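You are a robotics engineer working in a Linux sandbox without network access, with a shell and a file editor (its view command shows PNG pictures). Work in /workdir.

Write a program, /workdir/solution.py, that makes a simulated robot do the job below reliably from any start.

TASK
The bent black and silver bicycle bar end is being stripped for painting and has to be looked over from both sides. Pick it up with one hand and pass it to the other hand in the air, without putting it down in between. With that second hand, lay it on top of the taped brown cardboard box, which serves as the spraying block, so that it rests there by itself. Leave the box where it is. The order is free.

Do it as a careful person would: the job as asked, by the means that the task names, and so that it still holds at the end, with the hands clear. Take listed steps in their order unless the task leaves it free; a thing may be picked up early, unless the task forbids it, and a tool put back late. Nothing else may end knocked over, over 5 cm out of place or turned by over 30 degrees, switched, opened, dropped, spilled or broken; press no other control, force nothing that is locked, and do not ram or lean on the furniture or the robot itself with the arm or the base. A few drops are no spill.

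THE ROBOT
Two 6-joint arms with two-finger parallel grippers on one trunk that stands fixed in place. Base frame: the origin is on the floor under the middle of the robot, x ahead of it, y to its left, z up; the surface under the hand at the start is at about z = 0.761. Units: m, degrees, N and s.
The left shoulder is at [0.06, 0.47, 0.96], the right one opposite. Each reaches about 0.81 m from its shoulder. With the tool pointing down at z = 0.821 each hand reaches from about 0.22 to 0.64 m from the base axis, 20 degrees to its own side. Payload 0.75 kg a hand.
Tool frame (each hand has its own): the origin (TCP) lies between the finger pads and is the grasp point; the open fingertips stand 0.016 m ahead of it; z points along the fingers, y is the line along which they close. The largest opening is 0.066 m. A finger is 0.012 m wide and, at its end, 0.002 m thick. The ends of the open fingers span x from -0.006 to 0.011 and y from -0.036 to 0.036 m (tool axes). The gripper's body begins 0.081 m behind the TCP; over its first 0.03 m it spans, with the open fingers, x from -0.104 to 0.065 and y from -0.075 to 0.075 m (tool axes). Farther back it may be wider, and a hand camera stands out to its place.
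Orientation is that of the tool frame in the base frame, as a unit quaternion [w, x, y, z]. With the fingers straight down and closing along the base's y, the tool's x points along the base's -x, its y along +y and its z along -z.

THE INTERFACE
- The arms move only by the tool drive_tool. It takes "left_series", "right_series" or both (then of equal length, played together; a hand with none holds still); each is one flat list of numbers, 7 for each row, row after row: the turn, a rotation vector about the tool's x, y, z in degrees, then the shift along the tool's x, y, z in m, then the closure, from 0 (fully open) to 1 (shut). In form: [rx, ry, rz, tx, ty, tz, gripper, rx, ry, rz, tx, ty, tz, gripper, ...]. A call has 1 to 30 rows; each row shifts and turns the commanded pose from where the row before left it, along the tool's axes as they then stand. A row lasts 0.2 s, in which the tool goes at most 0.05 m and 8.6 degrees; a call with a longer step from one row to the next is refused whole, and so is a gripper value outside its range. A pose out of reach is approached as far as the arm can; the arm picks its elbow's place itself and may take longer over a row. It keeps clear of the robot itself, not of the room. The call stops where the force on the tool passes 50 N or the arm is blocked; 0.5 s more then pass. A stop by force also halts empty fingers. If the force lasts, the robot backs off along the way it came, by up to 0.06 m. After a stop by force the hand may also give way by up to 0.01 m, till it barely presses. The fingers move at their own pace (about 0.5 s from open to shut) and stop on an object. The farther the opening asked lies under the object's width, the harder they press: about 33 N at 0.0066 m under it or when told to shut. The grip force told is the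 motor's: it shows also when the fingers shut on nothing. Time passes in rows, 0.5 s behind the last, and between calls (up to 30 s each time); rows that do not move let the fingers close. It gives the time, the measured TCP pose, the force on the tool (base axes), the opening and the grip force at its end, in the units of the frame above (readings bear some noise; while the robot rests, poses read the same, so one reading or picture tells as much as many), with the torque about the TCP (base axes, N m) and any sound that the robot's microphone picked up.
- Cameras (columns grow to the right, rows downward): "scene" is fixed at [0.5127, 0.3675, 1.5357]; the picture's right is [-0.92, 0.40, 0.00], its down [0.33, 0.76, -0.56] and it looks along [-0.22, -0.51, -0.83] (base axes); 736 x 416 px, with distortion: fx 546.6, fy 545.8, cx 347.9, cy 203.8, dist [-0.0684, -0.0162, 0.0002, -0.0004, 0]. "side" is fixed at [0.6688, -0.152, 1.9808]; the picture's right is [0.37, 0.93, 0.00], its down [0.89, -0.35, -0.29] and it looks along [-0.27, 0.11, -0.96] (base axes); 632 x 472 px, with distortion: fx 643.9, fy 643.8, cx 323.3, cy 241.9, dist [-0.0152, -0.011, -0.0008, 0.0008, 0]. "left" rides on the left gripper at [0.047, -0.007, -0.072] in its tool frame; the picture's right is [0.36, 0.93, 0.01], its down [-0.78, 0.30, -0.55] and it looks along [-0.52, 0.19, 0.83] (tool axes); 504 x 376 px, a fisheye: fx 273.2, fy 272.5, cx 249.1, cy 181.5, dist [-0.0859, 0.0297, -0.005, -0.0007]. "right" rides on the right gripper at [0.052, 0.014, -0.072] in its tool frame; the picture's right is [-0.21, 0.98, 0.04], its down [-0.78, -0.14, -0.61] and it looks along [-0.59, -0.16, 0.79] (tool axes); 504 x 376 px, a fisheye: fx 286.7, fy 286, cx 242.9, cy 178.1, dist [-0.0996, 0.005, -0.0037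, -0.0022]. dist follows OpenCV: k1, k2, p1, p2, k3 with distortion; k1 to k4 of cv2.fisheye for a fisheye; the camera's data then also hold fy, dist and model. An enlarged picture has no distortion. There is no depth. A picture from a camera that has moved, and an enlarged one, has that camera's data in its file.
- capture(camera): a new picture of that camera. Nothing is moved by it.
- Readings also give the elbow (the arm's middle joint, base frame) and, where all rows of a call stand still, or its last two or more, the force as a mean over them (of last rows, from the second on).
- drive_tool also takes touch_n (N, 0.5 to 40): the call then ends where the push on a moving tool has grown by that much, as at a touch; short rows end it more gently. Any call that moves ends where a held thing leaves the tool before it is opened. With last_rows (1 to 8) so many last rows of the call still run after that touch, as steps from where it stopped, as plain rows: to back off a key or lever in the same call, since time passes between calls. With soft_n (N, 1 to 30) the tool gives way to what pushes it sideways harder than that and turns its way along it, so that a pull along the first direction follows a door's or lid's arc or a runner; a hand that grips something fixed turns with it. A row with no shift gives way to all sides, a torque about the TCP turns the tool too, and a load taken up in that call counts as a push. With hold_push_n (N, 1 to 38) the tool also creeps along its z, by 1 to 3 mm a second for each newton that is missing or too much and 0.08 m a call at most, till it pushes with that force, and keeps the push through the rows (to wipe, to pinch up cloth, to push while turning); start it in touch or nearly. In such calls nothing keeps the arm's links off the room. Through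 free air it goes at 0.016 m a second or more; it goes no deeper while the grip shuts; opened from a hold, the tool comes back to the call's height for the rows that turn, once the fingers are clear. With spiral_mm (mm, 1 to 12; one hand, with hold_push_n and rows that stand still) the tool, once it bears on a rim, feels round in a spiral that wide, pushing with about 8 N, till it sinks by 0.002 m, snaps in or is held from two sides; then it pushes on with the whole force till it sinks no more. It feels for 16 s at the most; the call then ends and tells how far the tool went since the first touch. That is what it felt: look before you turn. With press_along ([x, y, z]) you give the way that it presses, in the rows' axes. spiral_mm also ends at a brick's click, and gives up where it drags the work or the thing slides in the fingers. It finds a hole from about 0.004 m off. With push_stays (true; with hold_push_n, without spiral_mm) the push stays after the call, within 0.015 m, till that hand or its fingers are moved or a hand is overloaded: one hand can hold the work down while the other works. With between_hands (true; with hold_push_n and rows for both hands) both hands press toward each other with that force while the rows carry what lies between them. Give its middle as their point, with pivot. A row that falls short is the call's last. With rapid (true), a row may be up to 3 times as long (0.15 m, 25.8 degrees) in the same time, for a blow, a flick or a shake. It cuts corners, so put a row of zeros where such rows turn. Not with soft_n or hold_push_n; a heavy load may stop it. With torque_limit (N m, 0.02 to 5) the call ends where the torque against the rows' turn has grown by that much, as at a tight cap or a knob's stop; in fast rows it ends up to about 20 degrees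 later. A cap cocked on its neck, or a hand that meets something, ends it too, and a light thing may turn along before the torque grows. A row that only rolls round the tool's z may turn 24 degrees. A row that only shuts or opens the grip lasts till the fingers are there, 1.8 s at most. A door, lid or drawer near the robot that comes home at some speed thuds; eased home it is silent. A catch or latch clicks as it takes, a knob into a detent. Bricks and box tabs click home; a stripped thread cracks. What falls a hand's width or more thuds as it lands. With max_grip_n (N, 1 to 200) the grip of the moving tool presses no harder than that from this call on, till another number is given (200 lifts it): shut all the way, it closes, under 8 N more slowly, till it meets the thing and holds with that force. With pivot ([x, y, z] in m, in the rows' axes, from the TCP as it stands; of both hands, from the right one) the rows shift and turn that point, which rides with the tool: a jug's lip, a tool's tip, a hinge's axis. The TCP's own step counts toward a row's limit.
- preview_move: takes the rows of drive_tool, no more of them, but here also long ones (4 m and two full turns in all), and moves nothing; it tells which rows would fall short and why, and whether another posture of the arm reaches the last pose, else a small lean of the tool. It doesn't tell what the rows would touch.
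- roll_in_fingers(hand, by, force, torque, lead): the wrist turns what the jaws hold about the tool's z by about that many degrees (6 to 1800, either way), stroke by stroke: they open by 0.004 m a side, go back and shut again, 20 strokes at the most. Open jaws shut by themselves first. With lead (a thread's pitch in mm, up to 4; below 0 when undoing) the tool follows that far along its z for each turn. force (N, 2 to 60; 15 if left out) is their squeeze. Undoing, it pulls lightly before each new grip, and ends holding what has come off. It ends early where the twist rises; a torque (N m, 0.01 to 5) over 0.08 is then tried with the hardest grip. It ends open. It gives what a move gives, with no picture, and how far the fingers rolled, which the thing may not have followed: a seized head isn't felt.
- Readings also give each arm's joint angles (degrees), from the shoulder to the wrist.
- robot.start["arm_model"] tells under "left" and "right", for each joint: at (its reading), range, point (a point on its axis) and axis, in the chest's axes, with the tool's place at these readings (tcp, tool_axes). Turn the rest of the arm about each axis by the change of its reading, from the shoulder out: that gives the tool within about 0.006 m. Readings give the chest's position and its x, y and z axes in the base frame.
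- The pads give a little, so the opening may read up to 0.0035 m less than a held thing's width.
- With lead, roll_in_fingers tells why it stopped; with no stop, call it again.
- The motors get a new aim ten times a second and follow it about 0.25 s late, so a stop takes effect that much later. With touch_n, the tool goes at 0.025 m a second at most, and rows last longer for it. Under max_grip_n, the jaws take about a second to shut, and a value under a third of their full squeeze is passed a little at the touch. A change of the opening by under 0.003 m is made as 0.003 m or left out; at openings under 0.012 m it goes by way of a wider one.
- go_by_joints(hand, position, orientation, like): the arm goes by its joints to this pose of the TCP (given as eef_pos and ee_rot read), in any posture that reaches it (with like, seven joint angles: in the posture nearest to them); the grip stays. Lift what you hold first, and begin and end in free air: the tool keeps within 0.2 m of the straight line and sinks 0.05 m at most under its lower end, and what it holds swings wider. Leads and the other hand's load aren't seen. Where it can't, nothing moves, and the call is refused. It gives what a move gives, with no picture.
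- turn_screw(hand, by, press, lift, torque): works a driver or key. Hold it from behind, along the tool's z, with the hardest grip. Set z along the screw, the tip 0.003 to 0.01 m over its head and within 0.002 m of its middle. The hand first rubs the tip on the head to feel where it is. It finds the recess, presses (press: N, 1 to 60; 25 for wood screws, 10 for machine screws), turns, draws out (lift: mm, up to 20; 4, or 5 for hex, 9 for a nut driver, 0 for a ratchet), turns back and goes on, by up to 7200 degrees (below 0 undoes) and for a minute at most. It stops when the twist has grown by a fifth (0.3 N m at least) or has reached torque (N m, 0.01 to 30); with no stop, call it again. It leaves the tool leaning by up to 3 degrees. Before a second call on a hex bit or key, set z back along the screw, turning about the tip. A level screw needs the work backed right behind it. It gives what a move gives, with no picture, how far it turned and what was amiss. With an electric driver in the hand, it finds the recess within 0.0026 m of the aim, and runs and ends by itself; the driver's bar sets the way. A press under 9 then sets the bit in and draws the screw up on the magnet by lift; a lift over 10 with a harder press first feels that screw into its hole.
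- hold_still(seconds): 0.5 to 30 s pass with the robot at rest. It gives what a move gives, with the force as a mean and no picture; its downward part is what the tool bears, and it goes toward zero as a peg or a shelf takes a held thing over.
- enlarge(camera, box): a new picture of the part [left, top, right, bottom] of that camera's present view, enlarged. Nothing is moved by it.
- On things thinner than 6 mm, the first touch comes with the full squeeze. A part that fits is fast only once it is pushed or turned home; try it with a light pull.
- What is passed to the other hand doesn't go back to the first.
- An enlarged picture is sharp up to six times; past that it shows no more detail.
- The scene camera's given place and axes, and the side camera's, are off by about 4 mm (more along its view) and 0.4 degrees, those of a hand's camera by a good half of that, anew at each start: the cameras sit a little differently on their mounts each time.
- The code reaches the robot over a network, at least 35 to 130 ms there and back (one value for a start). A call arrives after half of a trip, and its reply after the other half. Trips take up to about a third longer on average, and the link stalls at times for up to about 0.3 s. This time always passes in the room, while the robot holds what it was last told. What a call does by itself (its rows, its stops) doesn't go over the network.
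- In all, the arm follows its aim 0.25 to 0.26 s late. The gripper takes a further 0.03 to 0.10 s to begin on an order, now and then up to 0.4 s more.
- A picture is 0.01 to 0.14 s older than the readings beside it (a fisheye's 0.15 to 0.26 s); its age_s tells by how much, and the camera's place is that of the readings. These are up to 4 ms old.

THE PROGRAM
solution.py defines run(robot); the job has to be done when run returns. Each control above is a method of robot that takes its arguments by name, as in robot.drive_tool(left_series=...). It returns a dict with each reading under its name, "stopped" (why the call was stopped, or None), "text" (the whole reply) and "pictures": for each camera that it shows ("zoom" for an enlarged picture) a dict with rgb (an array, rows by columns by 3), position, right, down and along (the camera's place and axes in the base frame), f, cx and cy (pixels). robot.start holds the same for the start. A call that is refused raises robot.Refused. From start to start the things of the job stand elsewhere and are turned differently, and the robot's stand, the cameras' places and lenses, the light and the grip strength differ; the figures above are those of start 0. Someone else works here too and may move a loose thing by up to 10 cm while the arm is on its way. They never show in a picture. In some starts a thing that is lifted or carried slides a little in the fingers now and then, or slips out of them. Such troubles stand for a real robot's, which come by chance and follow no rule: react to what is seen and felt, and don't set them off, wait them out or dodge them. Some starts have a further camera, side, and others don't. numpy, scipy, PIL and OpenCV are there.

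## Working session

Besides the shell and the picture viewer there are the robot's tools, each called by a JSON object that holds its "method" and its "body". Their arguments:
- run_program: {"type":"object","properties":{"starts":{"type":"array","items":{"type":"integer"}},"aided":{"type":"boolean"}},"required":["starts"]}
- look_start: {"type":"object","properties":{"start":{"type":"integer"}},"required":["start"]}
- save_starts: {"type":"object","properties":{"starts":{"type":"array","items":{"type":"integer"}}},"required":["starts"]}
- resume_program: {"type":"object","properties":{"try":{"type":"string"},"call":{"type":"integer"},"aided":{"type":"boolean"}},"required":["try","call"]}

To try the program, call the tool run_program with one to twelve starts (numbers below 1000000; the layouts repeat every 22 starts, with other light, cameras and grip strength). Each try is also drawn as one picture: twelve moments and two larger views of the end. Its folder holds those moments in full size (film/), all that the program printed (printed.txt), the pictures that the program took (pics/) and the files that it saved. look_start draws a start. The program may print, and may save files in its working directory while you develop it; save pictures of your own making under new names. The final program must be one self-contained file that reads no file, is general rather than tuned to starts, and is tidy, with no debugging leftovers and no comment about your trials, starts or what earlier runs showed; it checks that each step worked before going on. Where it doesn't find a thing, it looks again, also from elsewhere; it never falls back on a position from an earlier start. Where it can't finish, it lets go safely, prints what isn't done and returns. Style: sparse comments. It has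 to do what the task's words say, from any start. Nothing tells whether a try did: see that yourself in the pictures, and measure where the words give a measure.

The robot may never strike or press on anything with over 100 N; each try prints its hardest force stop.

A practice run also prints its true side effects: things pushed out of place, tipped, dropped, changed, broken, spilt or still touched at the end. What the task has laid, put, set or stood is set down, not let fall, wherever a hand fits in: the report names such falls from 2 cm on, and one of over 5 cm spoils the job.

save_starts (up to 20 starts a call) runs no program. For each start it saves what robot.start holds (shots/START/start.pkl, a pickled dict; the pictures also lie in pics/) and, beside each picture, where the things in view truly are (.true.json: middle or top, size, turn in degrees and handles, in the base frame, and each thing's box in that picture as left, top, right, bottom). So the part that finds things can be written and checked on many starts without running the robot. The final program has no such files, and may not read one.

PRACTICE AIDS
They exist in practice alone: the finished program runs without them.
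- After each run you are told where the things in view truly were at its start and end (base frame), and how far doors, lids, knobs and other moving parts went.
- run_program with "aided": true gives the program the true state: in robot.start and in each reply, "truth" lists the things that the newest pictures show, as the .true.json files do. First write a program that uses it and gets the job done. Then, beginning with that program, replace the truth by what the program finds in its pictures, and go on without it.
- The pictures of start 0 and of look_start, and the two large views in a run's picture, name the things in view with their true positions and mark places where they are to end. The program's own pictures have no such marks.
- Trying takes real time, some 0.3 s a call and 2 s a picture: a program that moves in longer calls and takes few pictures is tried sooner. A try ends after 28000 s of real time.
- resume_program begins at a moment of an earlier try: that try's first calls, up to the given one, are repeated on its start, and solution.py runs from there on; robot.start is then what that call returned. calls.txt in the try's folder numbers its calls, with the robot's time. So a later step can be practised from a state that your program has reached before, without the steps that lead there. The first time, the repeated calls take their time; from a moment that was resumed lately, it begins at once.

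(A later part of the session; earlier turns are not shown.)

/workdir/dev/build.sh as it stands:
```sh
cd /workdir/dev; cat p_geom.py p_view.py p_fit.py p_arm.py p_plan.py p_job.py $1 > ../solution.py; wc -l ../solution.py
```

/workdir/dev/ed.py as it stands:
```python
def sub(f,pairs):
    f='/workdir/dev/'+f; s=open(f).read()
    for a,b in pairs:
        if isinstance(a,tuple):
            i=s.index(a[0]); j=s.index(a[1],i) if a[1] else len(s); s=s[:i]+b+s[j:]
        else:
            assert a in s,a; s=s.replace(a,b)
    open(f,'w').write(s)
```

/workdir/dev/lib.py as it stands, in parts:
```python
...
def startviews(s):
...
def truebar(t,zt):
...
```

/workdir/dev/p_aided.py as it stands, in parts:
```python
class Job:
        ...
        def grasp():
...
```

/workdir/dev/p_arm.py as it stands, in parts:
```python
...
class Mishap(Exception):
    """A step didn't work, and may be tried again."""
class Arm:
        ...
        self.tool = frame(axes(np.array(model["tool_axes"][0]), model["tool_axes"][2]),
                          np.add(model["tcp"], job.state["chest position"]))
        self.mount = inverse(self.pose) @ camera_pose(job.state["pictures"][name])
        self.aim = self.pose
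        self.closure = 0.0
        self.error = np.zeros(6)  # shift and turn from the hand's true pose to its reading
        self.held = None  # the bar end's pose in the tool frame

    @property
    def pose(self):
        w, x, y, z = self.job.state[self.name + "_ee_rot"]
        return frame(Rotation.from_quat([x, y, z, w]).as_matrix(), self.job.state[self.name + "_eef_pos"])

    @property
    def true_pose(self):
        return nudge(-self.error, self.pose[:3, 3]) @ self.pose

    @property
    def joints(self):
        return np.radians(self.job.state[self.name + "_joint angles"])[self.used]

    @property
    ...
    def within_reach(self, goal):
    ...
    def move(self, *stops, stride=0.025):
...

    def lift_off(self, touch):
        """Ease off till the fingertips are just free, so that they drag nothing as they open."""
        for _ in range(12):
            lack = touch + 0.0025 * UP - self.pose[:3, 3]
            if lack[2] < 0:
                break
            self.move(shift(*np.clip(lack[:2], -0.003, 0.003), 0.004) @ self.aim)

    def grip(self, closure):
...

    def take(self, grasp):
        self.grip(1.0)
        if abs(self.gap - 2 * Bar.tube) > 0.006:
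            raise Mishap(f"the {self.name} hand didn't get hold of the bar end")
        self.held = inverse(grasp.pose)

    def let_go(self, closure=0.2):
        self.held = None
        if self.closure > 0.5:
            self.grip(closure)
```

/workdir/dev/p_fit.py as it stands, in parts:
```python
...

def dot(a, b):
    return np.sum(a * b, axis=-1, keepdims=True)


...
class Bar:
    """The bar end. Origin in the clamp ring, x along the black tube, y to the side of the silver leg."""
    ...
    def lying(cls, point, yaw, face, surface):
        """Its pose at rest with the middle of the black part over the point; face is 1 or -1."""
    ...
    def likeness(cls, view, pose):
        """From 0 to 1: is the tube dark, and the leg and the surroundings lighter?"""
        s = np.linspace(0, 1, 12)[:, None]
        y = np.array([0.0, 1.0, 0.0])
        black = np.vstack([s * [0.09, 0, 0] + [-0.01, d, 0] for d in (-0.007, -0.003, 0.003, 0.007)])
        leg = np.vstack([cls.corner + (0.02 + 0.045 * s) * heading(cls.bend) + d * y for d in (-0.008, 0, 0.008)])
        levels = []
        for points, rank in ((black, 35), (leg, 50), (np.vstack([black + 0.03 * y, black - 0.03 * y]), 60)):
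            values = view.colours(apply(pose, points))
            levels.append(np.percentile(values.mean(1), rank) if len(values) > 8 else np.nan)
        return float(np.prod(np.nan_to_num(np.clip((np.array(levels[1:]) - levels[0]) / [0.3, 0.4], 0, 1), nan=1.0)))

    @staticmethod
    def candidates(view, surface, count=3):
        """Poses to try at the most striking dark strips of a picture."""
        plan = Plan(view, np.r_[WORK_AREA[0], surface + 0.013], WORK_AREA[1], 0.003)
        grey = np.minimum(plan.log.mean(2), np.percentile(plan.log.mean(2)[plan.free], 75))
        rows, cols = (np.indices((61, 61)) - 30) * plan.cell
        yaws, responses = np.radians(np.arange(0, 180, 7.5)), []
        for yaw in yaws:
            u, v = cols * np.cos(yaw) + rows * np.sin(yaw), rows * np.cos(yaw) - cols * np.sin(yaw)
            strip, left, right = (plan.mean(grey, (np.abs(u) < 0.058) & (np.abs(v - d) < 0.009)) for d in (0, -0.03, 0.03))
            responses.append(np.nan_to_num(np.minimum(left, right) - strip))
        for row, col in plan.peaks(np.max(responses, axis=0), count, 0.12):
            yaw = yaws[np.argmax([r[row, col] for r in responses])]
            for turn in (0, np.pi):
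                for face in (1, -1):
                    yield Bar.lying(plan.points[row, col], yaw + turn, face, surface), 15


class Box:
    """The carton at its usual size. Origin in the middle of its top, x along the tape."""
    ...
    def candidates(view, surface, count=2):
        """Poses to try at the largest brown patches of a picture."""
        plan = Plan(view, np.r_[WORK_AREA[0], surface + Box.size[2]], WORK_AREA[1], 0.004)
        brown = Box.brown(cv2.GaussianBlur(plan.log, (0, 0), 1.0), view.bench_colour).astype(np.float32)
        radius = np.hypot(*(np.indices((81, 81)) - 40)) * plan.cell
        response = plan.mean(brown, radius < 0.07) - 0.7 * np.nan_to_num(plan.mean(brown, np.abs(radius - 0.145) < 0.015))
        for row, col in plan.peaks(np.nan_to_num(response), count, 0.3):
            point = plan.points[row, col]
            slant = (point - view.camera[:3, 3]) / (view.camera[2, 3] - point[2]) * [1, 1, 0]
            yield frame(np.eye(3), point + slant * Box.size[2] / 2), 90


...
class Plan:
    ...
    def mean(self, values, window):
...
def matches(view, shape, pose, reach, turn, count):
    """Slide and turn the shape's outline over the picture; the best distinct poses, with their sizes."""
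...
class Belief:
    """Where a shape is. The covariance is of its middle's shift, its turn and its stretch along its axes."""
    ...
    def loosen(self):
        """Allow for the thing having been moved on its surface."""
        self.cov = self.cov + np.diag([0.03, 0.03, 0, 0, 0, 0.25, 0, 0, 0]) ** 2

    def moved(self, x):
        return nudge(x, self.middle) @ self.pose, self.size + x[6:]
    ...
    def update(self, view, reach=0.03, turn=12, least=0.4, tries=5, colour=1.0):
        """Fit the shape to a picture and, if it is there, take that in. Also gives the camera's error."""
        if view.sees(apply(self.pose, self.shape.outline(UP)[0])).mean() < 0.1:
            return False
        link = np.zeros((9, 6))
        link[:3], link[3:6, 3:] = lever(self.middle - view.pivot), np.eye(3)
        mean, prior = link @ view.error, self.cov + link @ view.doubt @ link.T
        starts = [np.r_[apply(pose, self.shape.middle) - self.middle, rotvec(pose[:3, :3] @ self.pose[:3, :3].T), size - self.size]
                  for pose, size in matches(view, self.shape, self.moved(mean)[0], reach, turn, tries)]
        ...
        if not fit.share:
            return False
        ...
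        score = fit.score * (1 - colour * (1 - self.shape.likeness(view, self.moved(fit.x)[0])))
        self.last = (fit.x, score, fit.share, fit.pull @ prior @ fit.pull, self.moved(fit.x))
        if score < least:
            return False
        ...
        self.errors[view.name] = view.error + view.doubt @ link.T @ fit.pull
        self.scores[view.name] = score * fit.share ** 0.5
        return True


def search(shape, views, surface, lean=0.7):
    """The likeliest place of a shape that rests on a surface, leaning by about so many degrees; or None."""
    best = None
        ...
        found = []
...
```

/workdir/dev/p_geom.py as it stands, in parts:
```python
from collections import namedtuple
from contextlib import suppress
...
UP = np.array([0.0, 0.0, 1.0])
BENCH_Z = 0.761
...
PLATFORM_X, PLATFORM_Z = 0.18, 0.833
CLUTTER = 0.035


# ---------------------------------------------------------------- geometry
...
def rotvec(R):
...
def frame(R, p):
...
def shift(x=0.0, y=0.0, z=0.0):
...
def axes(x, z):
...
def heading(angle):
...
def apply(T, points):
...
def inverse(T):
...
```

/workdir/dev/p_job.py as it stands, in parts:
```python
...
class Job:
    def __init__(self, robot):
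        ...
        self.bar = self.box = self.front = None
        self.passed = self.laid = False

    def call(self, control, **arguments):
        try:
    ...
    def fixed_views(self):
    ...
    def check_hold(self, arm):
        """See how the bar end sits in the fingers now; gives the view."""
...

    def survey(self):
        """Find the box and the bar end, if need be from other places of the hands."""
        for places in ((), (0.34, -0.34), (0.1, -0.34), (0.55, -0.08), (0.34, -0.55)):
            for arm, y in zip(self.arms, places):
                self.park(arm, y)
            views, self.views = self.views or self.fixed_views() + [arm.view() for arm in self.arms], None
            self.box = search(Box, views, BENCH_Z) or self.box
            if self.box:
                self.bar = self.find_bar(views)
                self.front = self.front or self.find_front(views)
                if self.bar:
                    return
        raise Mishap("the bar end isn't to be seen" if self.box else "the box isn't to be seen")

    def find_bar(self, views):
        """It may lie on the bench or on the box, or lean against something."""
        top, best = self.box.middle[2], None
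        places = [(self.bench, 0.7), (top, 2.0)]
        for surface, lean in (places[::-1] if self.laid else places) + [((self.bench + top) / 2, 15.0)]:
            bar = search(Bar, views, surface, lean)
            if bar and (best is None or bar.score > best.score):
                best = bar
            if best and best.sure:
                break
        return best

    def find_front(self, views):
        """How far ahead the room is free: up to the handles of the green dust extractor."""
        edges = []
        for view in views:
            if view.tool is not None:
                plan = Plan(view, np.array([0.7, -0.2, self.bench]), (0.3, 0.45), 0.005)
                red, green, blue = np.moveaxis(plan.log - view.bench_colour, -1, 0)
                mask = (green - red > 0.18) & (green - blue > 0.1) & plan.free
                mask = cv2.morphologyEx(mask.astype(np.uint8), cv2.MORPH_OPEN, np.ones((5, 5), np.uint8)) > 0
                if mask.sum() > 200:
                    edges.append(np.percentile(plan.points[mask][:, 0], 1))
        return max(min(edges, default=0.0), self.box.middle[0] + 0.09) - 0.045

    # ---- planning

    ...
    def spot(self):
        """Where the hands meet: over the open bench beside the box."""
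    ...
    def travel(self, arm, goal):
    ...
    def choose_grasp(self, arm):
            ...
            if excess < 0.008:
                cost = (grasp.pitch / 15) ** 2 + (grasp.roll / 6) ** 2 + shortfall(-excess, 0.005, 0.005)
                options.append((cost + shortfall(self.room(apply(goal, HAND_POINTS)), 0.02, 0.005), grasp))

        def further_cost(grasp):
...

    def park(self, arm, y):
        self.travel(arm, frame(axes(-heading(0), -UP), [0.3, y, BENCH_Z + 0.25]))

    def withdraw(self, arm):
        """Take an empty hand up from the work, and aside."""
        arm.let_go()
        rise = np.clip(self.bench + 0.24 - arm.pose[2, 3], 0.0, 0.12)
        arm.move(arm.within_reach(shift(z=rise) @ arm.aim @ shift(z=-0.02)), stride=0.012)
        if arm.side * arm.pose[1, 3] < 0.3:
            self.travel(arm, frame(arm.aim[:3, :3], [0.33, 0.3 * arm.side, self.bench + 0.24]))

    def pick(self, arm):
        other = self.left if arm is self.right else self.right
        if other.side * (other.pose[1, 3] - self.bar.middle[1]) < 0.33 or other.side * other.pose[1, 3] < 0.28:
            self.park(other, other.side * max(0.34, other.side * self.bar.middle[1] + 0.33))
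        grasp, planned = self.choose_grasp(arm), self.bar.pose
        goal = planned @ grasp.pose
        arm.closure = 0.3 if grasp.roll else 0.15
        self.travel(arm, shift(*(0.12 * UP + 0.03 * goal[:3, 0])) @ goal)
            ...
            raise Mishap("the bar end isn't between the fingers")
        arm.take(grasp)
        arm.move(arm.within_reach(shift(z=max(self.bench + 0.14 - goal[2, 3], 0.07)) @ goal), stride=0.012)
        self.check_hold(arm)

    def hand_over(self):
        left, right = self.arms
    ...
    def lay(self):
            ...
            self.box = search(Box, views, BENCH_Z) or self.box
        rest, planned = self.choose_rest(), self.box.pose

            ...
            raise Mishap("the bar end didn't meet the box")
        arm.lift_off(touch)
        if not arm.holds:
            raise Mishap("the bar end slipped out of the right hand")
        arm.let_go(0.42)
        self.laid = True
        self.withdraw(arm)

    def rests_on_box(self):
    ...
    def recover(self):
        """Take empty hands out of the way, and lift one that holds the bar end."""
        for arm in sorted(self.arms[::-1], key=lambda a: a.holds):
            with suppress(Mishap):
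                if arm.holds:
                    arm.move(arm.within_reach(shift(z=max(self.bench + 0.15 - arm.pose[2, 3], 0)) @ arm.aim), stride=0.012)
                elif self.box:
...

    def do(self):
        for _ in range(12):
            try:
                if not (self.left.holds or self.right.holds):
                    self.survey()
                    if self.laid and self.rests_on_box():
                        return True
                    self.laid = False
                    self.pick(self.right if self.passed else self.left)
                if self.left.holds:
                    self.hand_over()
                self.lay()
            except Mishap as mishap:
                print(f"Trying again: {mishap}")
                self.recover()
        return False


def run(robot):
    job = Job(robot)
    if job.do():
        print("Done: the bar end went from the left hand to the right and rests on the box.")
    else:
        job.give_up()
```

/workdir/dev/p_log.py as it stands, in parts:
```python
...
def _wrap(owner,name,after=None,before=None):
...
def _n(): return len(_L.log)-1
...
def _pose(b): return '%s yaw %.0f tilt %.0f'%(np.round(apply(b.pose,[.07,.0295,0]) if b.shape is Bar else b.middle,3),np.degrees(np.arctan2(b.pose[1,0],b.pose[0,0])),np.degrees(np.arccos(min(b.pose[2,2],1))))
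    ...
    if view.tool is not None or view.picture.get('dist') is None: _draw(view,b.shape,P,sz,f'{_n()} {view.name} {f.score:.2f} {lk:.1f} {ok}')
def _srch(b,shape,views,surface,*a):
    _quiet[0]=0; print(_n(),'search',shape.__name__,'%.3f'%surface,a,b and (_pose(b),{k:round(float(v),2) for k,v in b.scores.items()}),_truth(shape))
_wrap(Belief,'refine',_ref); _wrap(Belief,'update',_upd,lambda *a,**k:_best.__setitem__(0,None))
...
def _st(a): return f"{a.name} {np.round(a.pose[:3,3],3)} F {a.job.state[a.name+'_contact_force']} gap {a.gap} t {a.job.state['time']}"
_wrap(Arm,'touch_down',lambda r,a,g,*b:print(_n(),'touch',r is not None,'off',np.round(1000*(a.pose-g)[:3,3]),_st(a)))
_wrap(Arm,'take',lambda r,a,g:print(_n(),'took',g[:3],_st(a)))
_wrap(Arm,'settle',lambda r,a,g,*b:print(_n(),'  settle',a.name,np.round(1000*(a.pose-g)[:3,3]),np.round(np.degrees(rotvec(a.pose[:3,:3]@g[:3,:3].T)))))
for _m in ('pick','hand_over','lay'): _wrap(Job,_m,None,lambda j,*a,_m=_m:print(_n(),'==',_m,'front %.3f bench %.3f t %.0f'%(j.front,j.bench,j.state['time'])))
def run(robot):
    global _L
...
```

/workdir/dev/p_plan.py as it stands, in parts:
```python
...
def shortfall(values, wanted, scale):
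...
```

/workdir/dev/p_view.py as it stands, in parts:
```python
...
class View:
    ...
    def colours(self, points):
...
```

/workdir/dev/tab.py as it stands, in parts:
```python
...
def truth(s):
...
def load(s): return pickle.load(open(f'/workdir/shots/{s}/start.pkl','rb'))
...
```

View /workdir/dev/z.png

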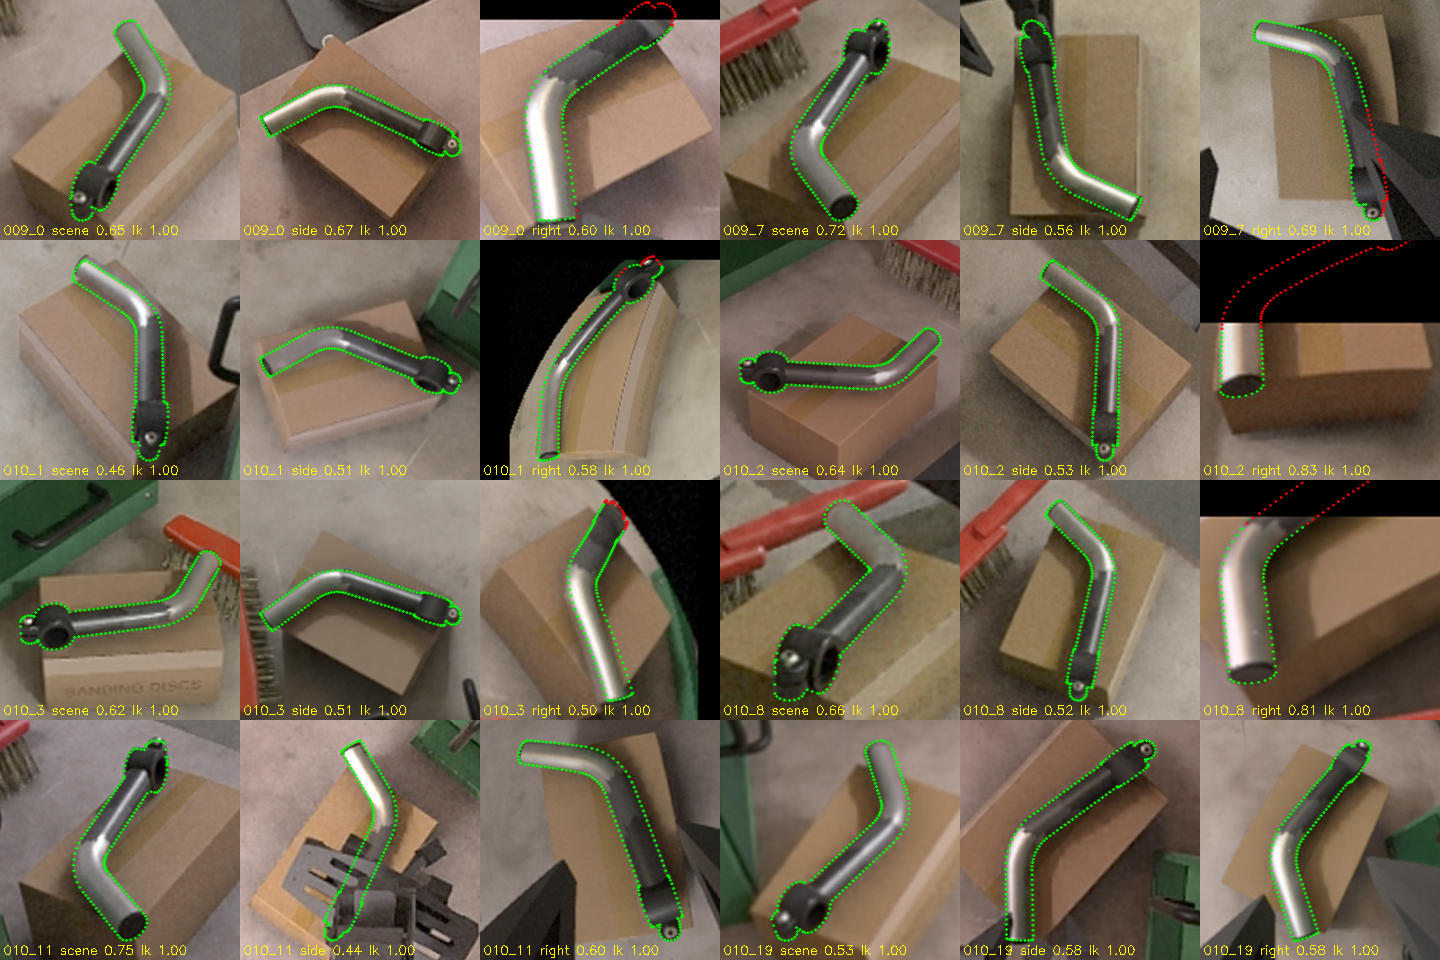

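```bash
cd /workdir/dev && python calls.py 010_start11 9 24; grep -n -B4 "took" ../runs/010_start11/out.txt | cut -c1-150 | head -8; cat > t_stats.py <<'E'
import glob,sys,re,numpy as np
# scores of hand-camera fits, by stage
D={}
for f in sorted(glob.glob('/workdir/runs/*/out.txt')):
    r=f.split('/')[-2]
    if int(r[:3])<int(sys.argv[1]): continue
    st=None;k={}
    for l in open(f):
        if '==' in l: st=l.split()[2]; k={}
        m=re.search(r'fit (\w+) (\w+) (ok|FAIL) ([-\d.]+) lk ([\d.]+)',l)
        if m and st:
            key=(st,m[1],m[2]); k[key]=k.get(key,0)+1
            D.setdefault(key+(min(k[key],4),),[]).append((float(m[4]),float(m[5]),r.replace('start',''),l.split()[0]))
for k,v in sorted(D.items()):
    v.sort(); print(k,len(v),'med %.2f'%v[len(v)//2][0],' '.join('%.2f/%.1f@%s#%s'%x for x in v[:3]))
E
python t_stats.py 9
```

```text
9 l 4 dt 2.2 cmd [ -1.5  -2.7 -23.3] got [ -2.1   0.  -25.4] [0.3438, -0.0419, 0.7934] F [-8.2, 16.8, 3.0] 0.056 0.1  
10 l 1 dt 0.8 cmd [-0. -0. -3.] got [ 0.3 -1.5 -0.5] [0.3441, -0.0434, 0.7929] F [-3.8, 8.6, 4.3] 0.056 0.0  
11 l 1 dt 0.8 cmd [ 0. -0. -3.] got [-0.3 -0.8 -3.3] [0.3438, -0.0442, 0.7896] F [0.2, 1.8, 4.5] 0.056 0.1  
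12 l 1 dt 0.8 cmd [ 0. -0. -3.] got [-0.5 -0.2 -2.6] [0.3433, -0.0444, 0.787] F [-2.7, 7.0, 5.3] 0.056 0.1  
13 l 1 dt 0.8 cmd [ 0. -0. -3.] got [ 0.3  0.  -3.9] [0.3436, -0.0444, 0.7831] F [-2.1, 3.6, 4.9] 0.056 0.2  
14 l 1 dt 0.8 cmd [ 0. -0. -3.] got [-0.3 -0.1 -3.5] [0.3433, -0.0445, 0.7796] F [-2.4, 5.2, 4.2] 0.056 0.0  
15 l 1 dt 0.8 cmd [ 0. -0. -3.] got [ 0.5 -0.3 -3. ] [0.3438, -0.0448, 0.7766] F [-2.4, 5.1, 4.0] 0.056 0.1  
16 l 1 dt 0.8 cmd [ 0. -0. -3.] got [-0.1  0.  -1.9] [0.3437, -0.0448, 0.7747] F [-2.6, 4.0, 4.8] 0.056 0.0  
17 l 1 dt 0.8 cmd [ 0. -0. -3.] got [ 0.1 -0.1 -0.1] [0.3438, -0.0449, 0.7746] F [-4.8, 12.2, 7.3] 0.0557 0.1  
18 l 1 dt 0.8 cmd [ 0. -0. -3.] got [ 0.1 -0.2  0. ] [0.3439, -0.0451, 0.7746] F [-8.1, 15.1, 9.0] 0.0554 0.0  
19 l 1 dt 0.8 cmd [-0.1  0.1  9. ] got [-0.1  0.1 -0.1] [0.3438, -0.045, 0.7745] F [0.2, -0.4, 4.5] 0.0557 0.1  
22 l 3 dt 6.7 cmd [0. 0. 0.] got [-0.6  0.1  0.7] [0.3432, -0.0449, 0.7752] F [-2.6, 4.4, 4.8] 0.0423 32.7  
23 r 2 dt 1.0 cmd [ 0.2  0.  20. ] got [-2.6 -1.5 14.9] [0.299, -0.3916, 1.0247] F [1.6, 0.7, -8.5] 0.0661 0.1  
24 l 3 dt 1.4 cmd [0. 0. 0.] got [-0.3  0.3  0.1] [0.3429, -0.0446, 0.7753] F [-3.8, 6.1, 3.2] 0.0525 0.1  
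76-224  fit Bar left ok 0.71 lk 1.0 sh 0.56 err 4 3 -1 | 3.0 0.6 -0.5   [ 0.406 -0.075  0.776] yaw 152 tilt 4 T [0.413, -0.075, 0.78] 153.0 4
77-225   settle left [-1. -1.  1.] [-0. -0.  0.]
78-234 touch True off [ 0. -2.  6.] left [ 0.346 -0.049  0.778] F [-13.4, 24.8, 2.1] gap 0.0557 t 384.0
79-236  fit Bar left ok 0.77 lk 1.0 sh 0.48 err 3 4 1 | 4.8 -1.8 -0.1   [ 0.405 -0.074  0.777] yaw 152 tilt 4 T [0.413, -0.075, 0.78] 153.0 4
80:237 took ('leg', 0, 0) left [ 0.34  -0.042  0.777] F [-18.6, 29.9, 9.2] gap 0.0275 t 391.6
--
85-248   settle right [ 0.  1. -0.] [ 0. -0.  0.]
86-250  fit Bar right ok 0.78 lk 1.0 sh 0.91 err 3 -2 4 | 2.0 -0.0 -0.4   [ 0.393 -0.049  0.911] yaw 116 tilt 12 T [0.394, -0.049, 0.901] 116.0 13
('hand_over', 'Bar', 'left', 1) 8 med 0.90 0.70/1.0@010_11#243 0.86/1.0@010_19#26 0.87/1.0@009_0#24
('hand_over', 'Bar', 'right', 1) 8 med 0.74 0.60/1.0@010_19#29 0.65/1.0@010_3#29 0.68/1.0@010_8#29
('hand_over', 'Bar', 'right', 2) 8 med 0.87 0.77/1.0@009_7#32 0.78/1.0@010_11#250 0.86/1.0@010_2#62
('hand_over', 'Bar', 'right', 3) 8 med 0.91 0.76/1.0@010_11#254 0.79/1.0@009_7#38 0.90/1.0@010_19#36
('hand_over', 'Bar', 'right', 4) 1 med 0.81 0.81/1.0@009_7#42
('hand_over', 'Bar', 'scene', 1) 2 med 0.78 0.28/0.0@009_0#25 0.78/1.0@009_7#25
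('hand_over', 'Bar', 'side', 1) 2 med 0.70 0.64/1.0@009_0#26 0.70/0.0@009_7#26
('lay', 'Bar', 'right', 1) 16 med 0.76 0.26/1.0@010_1#171 0.26/1.0@010_1#183 0.38/1.0@010_1#165
('lay', 'Bar', 'right', 2) 11 med 0.83 0.26/1.0@010_1#155 0.48/1.0@010_2#198 0.64/1.0@010_11#266
('lay', 'Bar', 'right', 3) 10 med 0.86 0.62/1.0@010_2#201 0.72/1.0@010_11#270 0.72/1.0@010_8#178
('lay', 'Box', 'right', 1) 11 med 0.68 0.37/0.0@010_1#155 0.55/1.0@010_8#48 0.57/0.9@010_1#49
('lay', 'Box', 'right', 2) 10 med 0.79 0.69/0.8@010_1#52 0.69/1.0@010_11#270 0.72/0.6@009_7#58
('lay', 'Box', 'scene', 1) 16 med 0.72 0.20/0.0@010_1#161 0.59/1.0@010_1#179 0.60/1.0@010_1#185
('lay', 'Box', 'side', 1) 16 med 0.59 0.21/0.0@010_1#161 0.38/0.8@010_1#167 0.38/0.8@010_1#173
('pick', 'Bar', 'left', 1) 16 med 0.67 0.56/1.0@009_0#4 0.63/1.0@009_7#3 0.64/1.0@010_8#4
('pick', 'Bar', 'left', 2) 16 med 0.72 0.60/1.0@009_7#7 0.63/1.0@009_0#7 0.69/1.0@010_8#8
('pick', 'Bar', 'left', 3) 16 med 0.76 0.64/1.0@010_3#19 0.69/1.0@010_2#48 0.69/1.0@010_8#18
('pick', 'Bar', 'left', 4) 6 med 0.84 0.61/1.0@010_11#240 0.73/1.0@010_8#22 0.83/1.0@010_3#23
('pick', 'Bar', 'right', 1) 10 med 0.40 0.24/0.0@010_8#135 0.28/1.0@010_2#159 0.29/1.0@010_8#106
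('pick', 'Bar', 'right', 2) 3 med 0.67 0.52/1.0@010_1#130 0.67/1.0@010_8#150 0.69/1.0@010_2#173
('pick', 'Bar', 'right', 3) 3 med 0.61 0.46/1.0@010_1#144 0.61/1.0@010_8#163 0.63/1.0@010_2#187
('pick', 'Bar', 'right', 4) 3 med 0.43 0.43/1.0@010_1#148 0.43/1.0@010_2#191 0.74/1.0@010_8#167
```

```bash
cd /workdir/dev && cat > t_false.py <<'E'
from lib import *
from multiprocessing import Pool
cv2.setNumThreads(1)
def feats(view,pose):
    s = np.linspace(0, 1, 12)[:, None]; y = np.array([0.0, 1.0, 0.0]); cls=Bar
    black = np.vstack([s * [0.09, 0, 0] + [-0.01, d, 0] for d in (-0.007, -0.003, 0.003, 0.007)])
    leg = np.vstack([cls.corner + (0.02 + 0.045 * s) * heading(cls.bend) + d * y for d in (-0.008, 0, 0.008)])
    o=[]
    for P,rank in ((black,35),(leg,50),(np.vstack([black + 0.03 * y, black - 0.03 * y]),60)):
        c=view.colours(apply(pose,P))-view.bench_colour
        o+=[np.percentile(c.mean(1),rank),np.median(c[:,0]-c[:,1]),np.median(c[:,1]-c[:,2])] if len(c)>8 else [np.nan]*3
    return o
def one(s):
    T=truth(s); zt=T['sanding disc carton']['foot_top_z'][0]; out=[]
    V=list(startviews(s).values()); G=truebar(T['left bar end'],zt)
    for view in V:
        found=[]
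        for guess,turn in Bar.candidates(view,zt):
            for pose,_ in matches(view,Bar,guess,0.04,turn,1):
                b=Belief(Bar,pose,(.03,.03,.0077),(.7,.7,20))
                if b.update(view,0.008,3,least=0.35,tries=1): b.F={view.name:feats(view,b.last[4][0])}; found.append(b)
        far=lambda b: np.linalg.norm(b.middle-apply(G,Bar.middle))>0.08
        found.sort(key=lambda b:-b.score)
        for b in [b for b in found if far(b)][:2]+[b for b in found if not far(b)][:1]:
            for o in V:
                if o is not view and b.update(o,0.04,tries=2): b.F[o.name]=feats(o,b.last[4][0])
            out.append((s,view.name,b.middle,np.linalg.norm(b.middle-apply(G,Bar.middle)),np.degrees(np.linalg.norm(rotvec(b.pose[:3,:3]@G[:3,:3].T))),b.scores,b.F))
    return out
with Pool(2) as p: R=sum(p.map(one,range(40)),[])
pickle.dump(R,open('/tmp/false.pkl','wb'))
E
export OMP_NUM_THREADS=1; time python t_false.py
cat > /tmp/a.py <<'E'
import pickle,numpy as np
np.set_printoptions(precision=2,suppress=True,linewidth=200)
R=pickle.load(open('/tmp/false.pkl','rb'))
top2=lambda sc,no=None: sum(sorted(v for k,v in sc.items() if k!=no)[-2:])
T=[r for r in R if r[3]<0.025 and r[4]<15]; F=[r for r in R if r[3]>0.08]
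print(len(T),len(F))
print('true top2',np.sort([max(top2(r[5]) for r in T if r[0]==s) for s in range(40)])[:12])
print('true top2 noside',np.sort([max([top2(r[5],'side') for r in T if r[0]==s and r[1]!='side']+[0]) for s in range(40)])[:16])
X=np.array([f for r in T for f in r[6].values()])
print(np.nanpercentile(X,[0,1,5,50,95,99,100],axis=0))
for r in sorted(F,key=lambda r:-top2(r[5]))[:14]: print(r[0],r[2],{k:round(float(v),2) for k,v in r[5].items()},np.array(list(r[6].values())[0]))
E
python /tmp/a.py
```

```text
123 195
true top2 [1.08 1.15 1.26 1.27 1.28 1.3  1.3  1.31 1.33 1.34 1.34 1.35]
true top2 noside [1.08 1.15 1.15 1.19 1.19 1.24 1.26 1.27 1.27 1.3  1.3  1.31 1.31 1.32 1.32 1.33]
[[-1.44 -0.08 -0.18 -0.94 -0.1  -0.14 -0.6  -0.02 -0.05]
 [-1.41 -0.08 -0.17 -0.84 -0.07 -0.12 -0.36 -0.01 -0.03]
 [-1.33 -0.07 -0.13 -0.54 -0.05 -0.09 -0.3  -0.01 -0.01]
 [-1.14 -0.03 -0.05 -0.26 -0.01  0.01 -0.14  0.01  0.01]
 [-0.88  0.02  0.02  0.19  0.05  0.08 -0.03  0.02  0.05]
 [-0.77  0.03  0.03  0.3   0.07  0.12  0.06  0.04  0.06]
 [-0.44  0.06  0.06  0.44  0.08  0.13  0.12  0.04  0.07]]
20 [ 0.16 -0.32  0.77] {'right': 0.54, 'side': 0.47} [-1.33  0.02  0.05   nan   nan   nan -0.58 -0.05 -0.01]
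20 [ 0.17 -0.36  0.77] {'right': 0.49, 'side': 0.48} [-1.34  0.02  0.05 -0.94 -0.06 -0.03 -0.57 -0.04  0.  ]
23 [0.22 0.22 0.78] {'left': 0.46, 'side': 0.41} [-1.48  0.01 -0.   -0.96 -0.04 -0.05 -0.5  -0.    0.  ]
6 [ 0.36 -0.45  0.78] {'right': 0.4, 'scene': 0.43} [-0.7   0.92 -0.02 -0.26  0.03  0.   -0.14  0.02  0.  ]
12 [0.49 0.51 0.77] {'side': 0.3, 'scene': 0.49} [-1.27 -0.14  0.18   nan   nan   nan -0.16  0.01  0.02]
18 [0.15 0.07 0.77] {'side': 0.41, 'right': 0.38} [-1.53  0.03 -0.11 -0.77  0.01 -0.09 -0.64 -0.01 -0.16]
10 [ 0.4  -0.49  0.78] {'right': 0.36, 'scene': 0.42} [-0.65  0.92  0.03 -0.29  0.03  0.02 -0.22  0.02  0.02]
20 [0.59 0.45 0.77] {'side': 0.34, 'scene': 0.42} [-1.03  0.02  0.04   nan   nan   nan -0.12  0.01  0.01]
12 [ 0.42 -0.47  0.78] {'right': 0.41, 'left': 0.34} [-0.83  0.9   0.19   nan   nan   nan -0.24  0.01  0.02]
12 [ 0.41 -0.44  0.79] {'right': 0.42, 'left': 0.31} [-0.84  0.9   0.2    nan   nan   nan -0.2   0.01  0.02]
33 [ 0.66 -0.47  0.78] {'scene': 0.44, 'side': 0.29} [-1.6  -0.17  0.03 -0.89 -0.22  0.09 -0.87 -0.13  0.07]
8 [ 0.35 -0.27  0.78] {'right': 0.29, 'left': 0.44} [-0.69  0.82  0.15   nan   nan   nan -0.17  0.    0.01]
10 [0.48 0.07 0.76] {'left': 0.31, 'scene': 0.42} [-1.01  0.   -0.03   nan   nan   nan -0.12  0.01  0.01]
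33 [ 0.63 -0.47  0.78] {'scene': 0.41, 'side': 0.3} [-1.6  -0.18  0.04 -0.73 -0.01  0.03 -0.87 -0.13  0.07]
real	7m10.223s
user	13m46.051s
sys	0m0.707s
```

```bash
cd /workdir/dev && cat > /tmp/e.py <<'E'
import sys; sys.path.insert(0,'/workdir/dev')
from ed import sub
sub('p_fit.py',[
('''        """From 0 to 1: is the tube dark, and the leg and the surroundings lighter?"""''','''        """From 0 to 1: is the tube dark and grey, and are the leg and the surroundings lighter?"""'''),
('''            levels.append(np.percentile(values.mean(1), rank) if len(values) > 8 else np.nan)
''','''            levels.append(np.percentile(values.mean(1), rank) if len(values) > 8 else np.nan)
            if points is black and len(values) and abs(np.median(values[:, 0] - values[:, 1])) > 0.5:
                return 0.0
'''),
('''        """Poses to try at the most striking dark strips of a picture."""''','''        """Guesses at the most striking dark strips of a picture."""'''),
('''                    yield Bar.lying(plan.points[row, col], yaw + turn, face, surface), 15
''','''                    yield Guess(Bar.lying(plan.points[row, col], yaw + turn, face, surface), 0.04, 15)

    @staticmethod
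    def around(point, surface, reach):
        """Guesses for any way of lying near a point."""
        return [Guess(Bar.lying(point - Bar.middle / 2, 0.0, face, surface), reach, 180) for face in (1, -1)]
'''),
('''        """Poses to try at the largest brown patches of a picture."""''','''        """Guesses at the largest brown patches of a picture."""'''),
('''yield frame(np.eye(3), point + slant * Box.size[2] / 2), 90''','''yield Guess(frame(np.eye(3), point + slant * Box.size[2] / 2), 0.04, 90)'''),
('''def dot(a, b):''','''Guess = namedtuple("Guess", "pose reach turn")


def dot(a, b):'''),
(('''    @property
    def score(self):''','''    @property
    def middle(self):'''),'''    @property
    def score(self):
        """How well it fits from the two best places of a camera, from 0 to 2."""
        return sum(sorted(self.scores.values())[-2:])

'''),
('''        self.last = (fit.x, score, fit.share, fit.pull @ prior @ fit.pull, self.moved(fit.x))
''',''),
('''self.scores[view.name] = score''','''self.scores[tuple(np.round(view.pivot, 1))] = score'''),
(('''def search(shape''',None),'''def search(shape, views, guesses, lean=0.7):
    """The likeliest place of a shape that leans by about so many degrees, from guesses for each view; or None."""
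    best = None
    for view in views[:4]:
        found = []
        for guess in guesses(view):
            for pose, _ in matches(view, shape, *guess, 1 + guess.turn // 90):
                belief = Belief(shape, pose, (0.03, 0.03, 0.007 + 0.001 * lean), (lean, lean, 20))
                if belief.update(view, 0.008, 3, least=0.35, tries=1):
                    found.append(belief)
        for belief in sorted(found, key=lambda b: -b.score)[:3]:
            for other in views:
                if other is not view:
                    belief.update(other, 0.04, tries=2)
            if best is None or belief.score > best.score:
                best = belief
        if best and best.score > SURE:
            break
    return best if best and best.score > CREDIBLE else None


def track(belief, views):
    """The belief renewed, if the thing is still about there; or None."""
    belief = copy(belief)
    belief.loosen()
    for view in views:
        belief.update(view)
    return belief if belief.score > CREDIBLE else None
'''),
('''        self.cov = self.cov + np.diag([0.03, 0.03, 0, 0, 0, 0.25, 0, 0, 0]) ** 2
''','''        self.cov = self.cov + np.diag([0.03, 0.03, 0, 0, 0, 0.25, 0, 0, 0]) ** 2
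        self.scores = {}
'''),
])
sub('p_geom.py',[('CLUTTER = 0.035\n','CLUTTER = 0.035\nCREDIBLE, SURE = 0.95, 1.2\n'),('import namedtuple','import Counter, namedtuple')])
sub('p_arm.py',[
(('''    def take(self''','''    def let_go'''),'''    def take(self, grasp, snags=0):
        """Shut the fingers; if one catches on the edge of the surface, do so again a little higher."""
        opening = self.closure
        self.grip(1.0)
        for _ in range(snags):
            if self.gap > 2 * Bar.tube + 0.0025:
                self.grip(opening)
                self.lift_off(self.pose[:3, 3], 0.002)
                self.grip(1.0)
        if abs(self.gap - 2 * Bar.tube) > 0.006:
            raise Mishap(f"the {self.name} hand didn't get hold of the bar end")
        self.held = inverse(grasp.pose)

'''),
('''def lift_off(self, touch):''','''def lift_off(self, touch, height):'''),
('''"""Ease off till the fingertips are just free, so that they drag nothing as they open."""''','''"""Ease off till the fingertips are just free, so that they drag nothing as they move."""'''),
('''touch + 0.0025 * UP''','''touch + height * UP'''),
])
sub('p_job.py',[
('''        self.passed = self.laid = False
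''','''        self.passed = self.laid = False
        self.misses = Counter()
'''),
(('''    def survey(self):''','''    def find_front'''),'''    def survey(self):
        """Find the box and, unless a hand has it, the bar end; if need be from other places of the hands."""
        earlier = []
        for places in ((), (0.34, -0.34), (0.08, -0.34), (0.5, -0.08), (0.22, -0.5)):
            for arm, y in sorted(zip(self.arms, places), key=lambda p: -abs(p[1])):
                self.park(arm, y)
            views, self.views = self.views or self.fixed_views() + [arm.view() for arm in self.arms], None
            box_seen = self.find_box(views + earlier)
            if box_seen:
                self.front = self.front or self.find_front(views + earlier)
                if self.left.holds or self.right.holds or self.find_bar(views + earlier):
                    return
            earlier += views[len(self.fixed):]
        raise Mishap("the bar end isn't to be seen" if box_seen else "the box isn't to be seen")

    def find_box(self, views):
        box = self.box and track(self.box, views) or search(Box, views, lambda view: Box.candidates(view, BENCH_Z))
        self.box = box or self.box
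        return box is not None

    def find_bar(self, views):
        """It may lie on the bench or on the box, or lean against something."""
        def findings():
            if self.laid:
                yield track(self.bar, views)
            yield search(Bar, views, lambda view: Bar.candidates(view, self.bench))
            yield search(Bar, views, lambda view: Bar.around(self.box.middle, self.box.middle[2], 0.06), 2.0)
            if self.bar:
                yield search(Bar, views, lambda view: Bar.around(self.bar.middle, self.bench, 0.14))
            yield search(Bar, views, lambda view: Bar.candidates(view, self.bench + 0.03), 15.0)

        found = []
        for bar in filter(None, findings()):
            found.append(bar)
            if bar.score > SURE or self.laid:
                break
        self.bar = max(found, key=lambda bar: bar.score, default=self.bar)
        return bool(found)

'''),
(('''    def park(self''','''    def pick(self'''),'''    def park(self, arm, y):
        self.travel(arm, frame(axes(-heading(0), -UP), [self.spot[0] if arm.holds else 0.3, y, BENCH_Z + 0.25]))
        arm.error = np.zeros(6)

    def rise(self, arm):
        lack = self.bench + 0.24 - arm.pose[2, 3]
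        if lack > 0.03:
            arm.move(arm.within_reach(shift(z=min(lack, 0.12)) @ arm.aim @ shift(z=-0.02)), stride=0.012)

    def withdraw(self, arm):
        """Take an empty hand up from the work, and aside."""
        arm.let_go()
        self.rise(arm)
        if arm.side * arm.pose[1, 3] < 0.28:
            self.travel(arm, frame(arm.aim[:3, :3], [0.33, 0.3 * arm.side, self.bench + 0.24]))
        arm.error = np.zeros(6)

'''),
('''                cost = (grasp.pitch / 15) ** 2 + (grasp.roll / 6) ** 2 + shortfall(-excess, 0.005, 0.005)
''','''                cost = (grasp.pitch / 15) ** 2 + (grasp.roll / 6) ** 2 + shortfall(-excess, 0.005, 0.005)
                cost += 2 * self.misses[grasp.end] ** 2
'''),
('''        arm.take(grasp)
        arm.move(arm.within_reach(shift(z=max(self.bench + 0.14''','''        self.misses[grasp.end] += 1
        arm.take(grasp, snags=3)
        self.misses.clear()
        arm.move(arm.within_reach(shift(z=max(self.bench + 0.14'''),
(('''        self.check_hold(arm)
        self.box.loosen()
        views = self.fixed_views()''','''        rest, planned'''),'''        self.find_box([self.check_hold(arm)] + self.fixed_views())
'''),
('arm.lift_off(touch)','arm.lift_off(touch, 0.0025)'),
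('''        arm.let_go(0.42)
        self.laid = True
        self.withdraw(arm)
''','''        self.bar = Belief(Bar, arm.true_pose @ arm.held, 0.005, 3, self.bar.size)
        arm.let_go(0.42)
        self.laid = True
        self.rise(arm)
        above = arm.view()
        self.withdraw(arm)
        self.views = self.fixed_views() + [above]
'''),
(('''    def do(self):''','''def run(robot)'''),'''    def do(self):
        mishaps = Counter()
        for _ in range(16):
            try:
                self.survey()
                if self.laid and self.rests_on_box():
                    return True
                self.laid = False
                if not (self.left.holds or self.right.holds):
                    self.pick(self.right if self.passed else self.left)
                if self.left.holds:
                    self.hand_over()
                self.lay()
            except Mishap as mishap:
                print(f"Setback: {mishap}")
                self.recover()
                mishaps[str(mishap)] += 1
                if mishaps[str(mishap)] > 4:
                    break
        return False


'''),
])
sub('p_job.py',[('self.find_box([self.check_hold(arm)] + self.fixed_views())','self.find_box(self.fixed_views() + [self.check_hold(arm)])')])
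sub('p_log.py',[
('''def _srch(b,shape,views,surface,*a):''','''def _srch(b,shape,views,g,*a):'''),
("'%.3f'%surface,a,b and (_pose(b),{k:round(float(v),2) for k,v in b.scores.items()})","a,b and (_pose(b),[round(float(v),2) for k,v in b.scores.items()])"),
("lambda r,a,g:print(_n(),'took'","lambda r,a,g,**k:print(_n(),'took'"),
("for _m in ('pick','hand_over','lay')","_wrap(Arm,'lift_off',lambda r,a,*b:print(_n(),'  liftoff',_st(a)))\n_wrap(Job,'survey',None,lambda j:print(_n(),'== survey'))\nfor _m in ('pick','hand_over','lay')"),
])
E
python /tmp/e.py && sh build.sh p_log.py && python -c "import sys; sys.path.insert(0,'/workdir'); import solution"
```

```text
1199 ../solution.py
```

```bash
cd /workdir/dev && python - <<'E'
from ed import sub
sub('p_job.py',[('''                self.park(arm, y)
            views,''','''                with suppress(Mishap):
                    self.park(arm, y)
            views,''')])
E
wc -l p_*.py; sh build.sh p_log.py; grep -h "def " p_fit.py p_job.py p_arm.py | awk '{print $2}' | cut -d'(' -f1 | sort | uniq -d
```

```text
   86 p_aided.py
  198 p_arm.py
   19 p_exp.py
  383 p_fit.py
   69 p_geom.py
  361 p_job.py
   68 p_log.py
   35 p_plan.py
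   86 p_view.py
 1305 total
1200 ../solution.py
__init__
candidates
goal
likeness
outline
```

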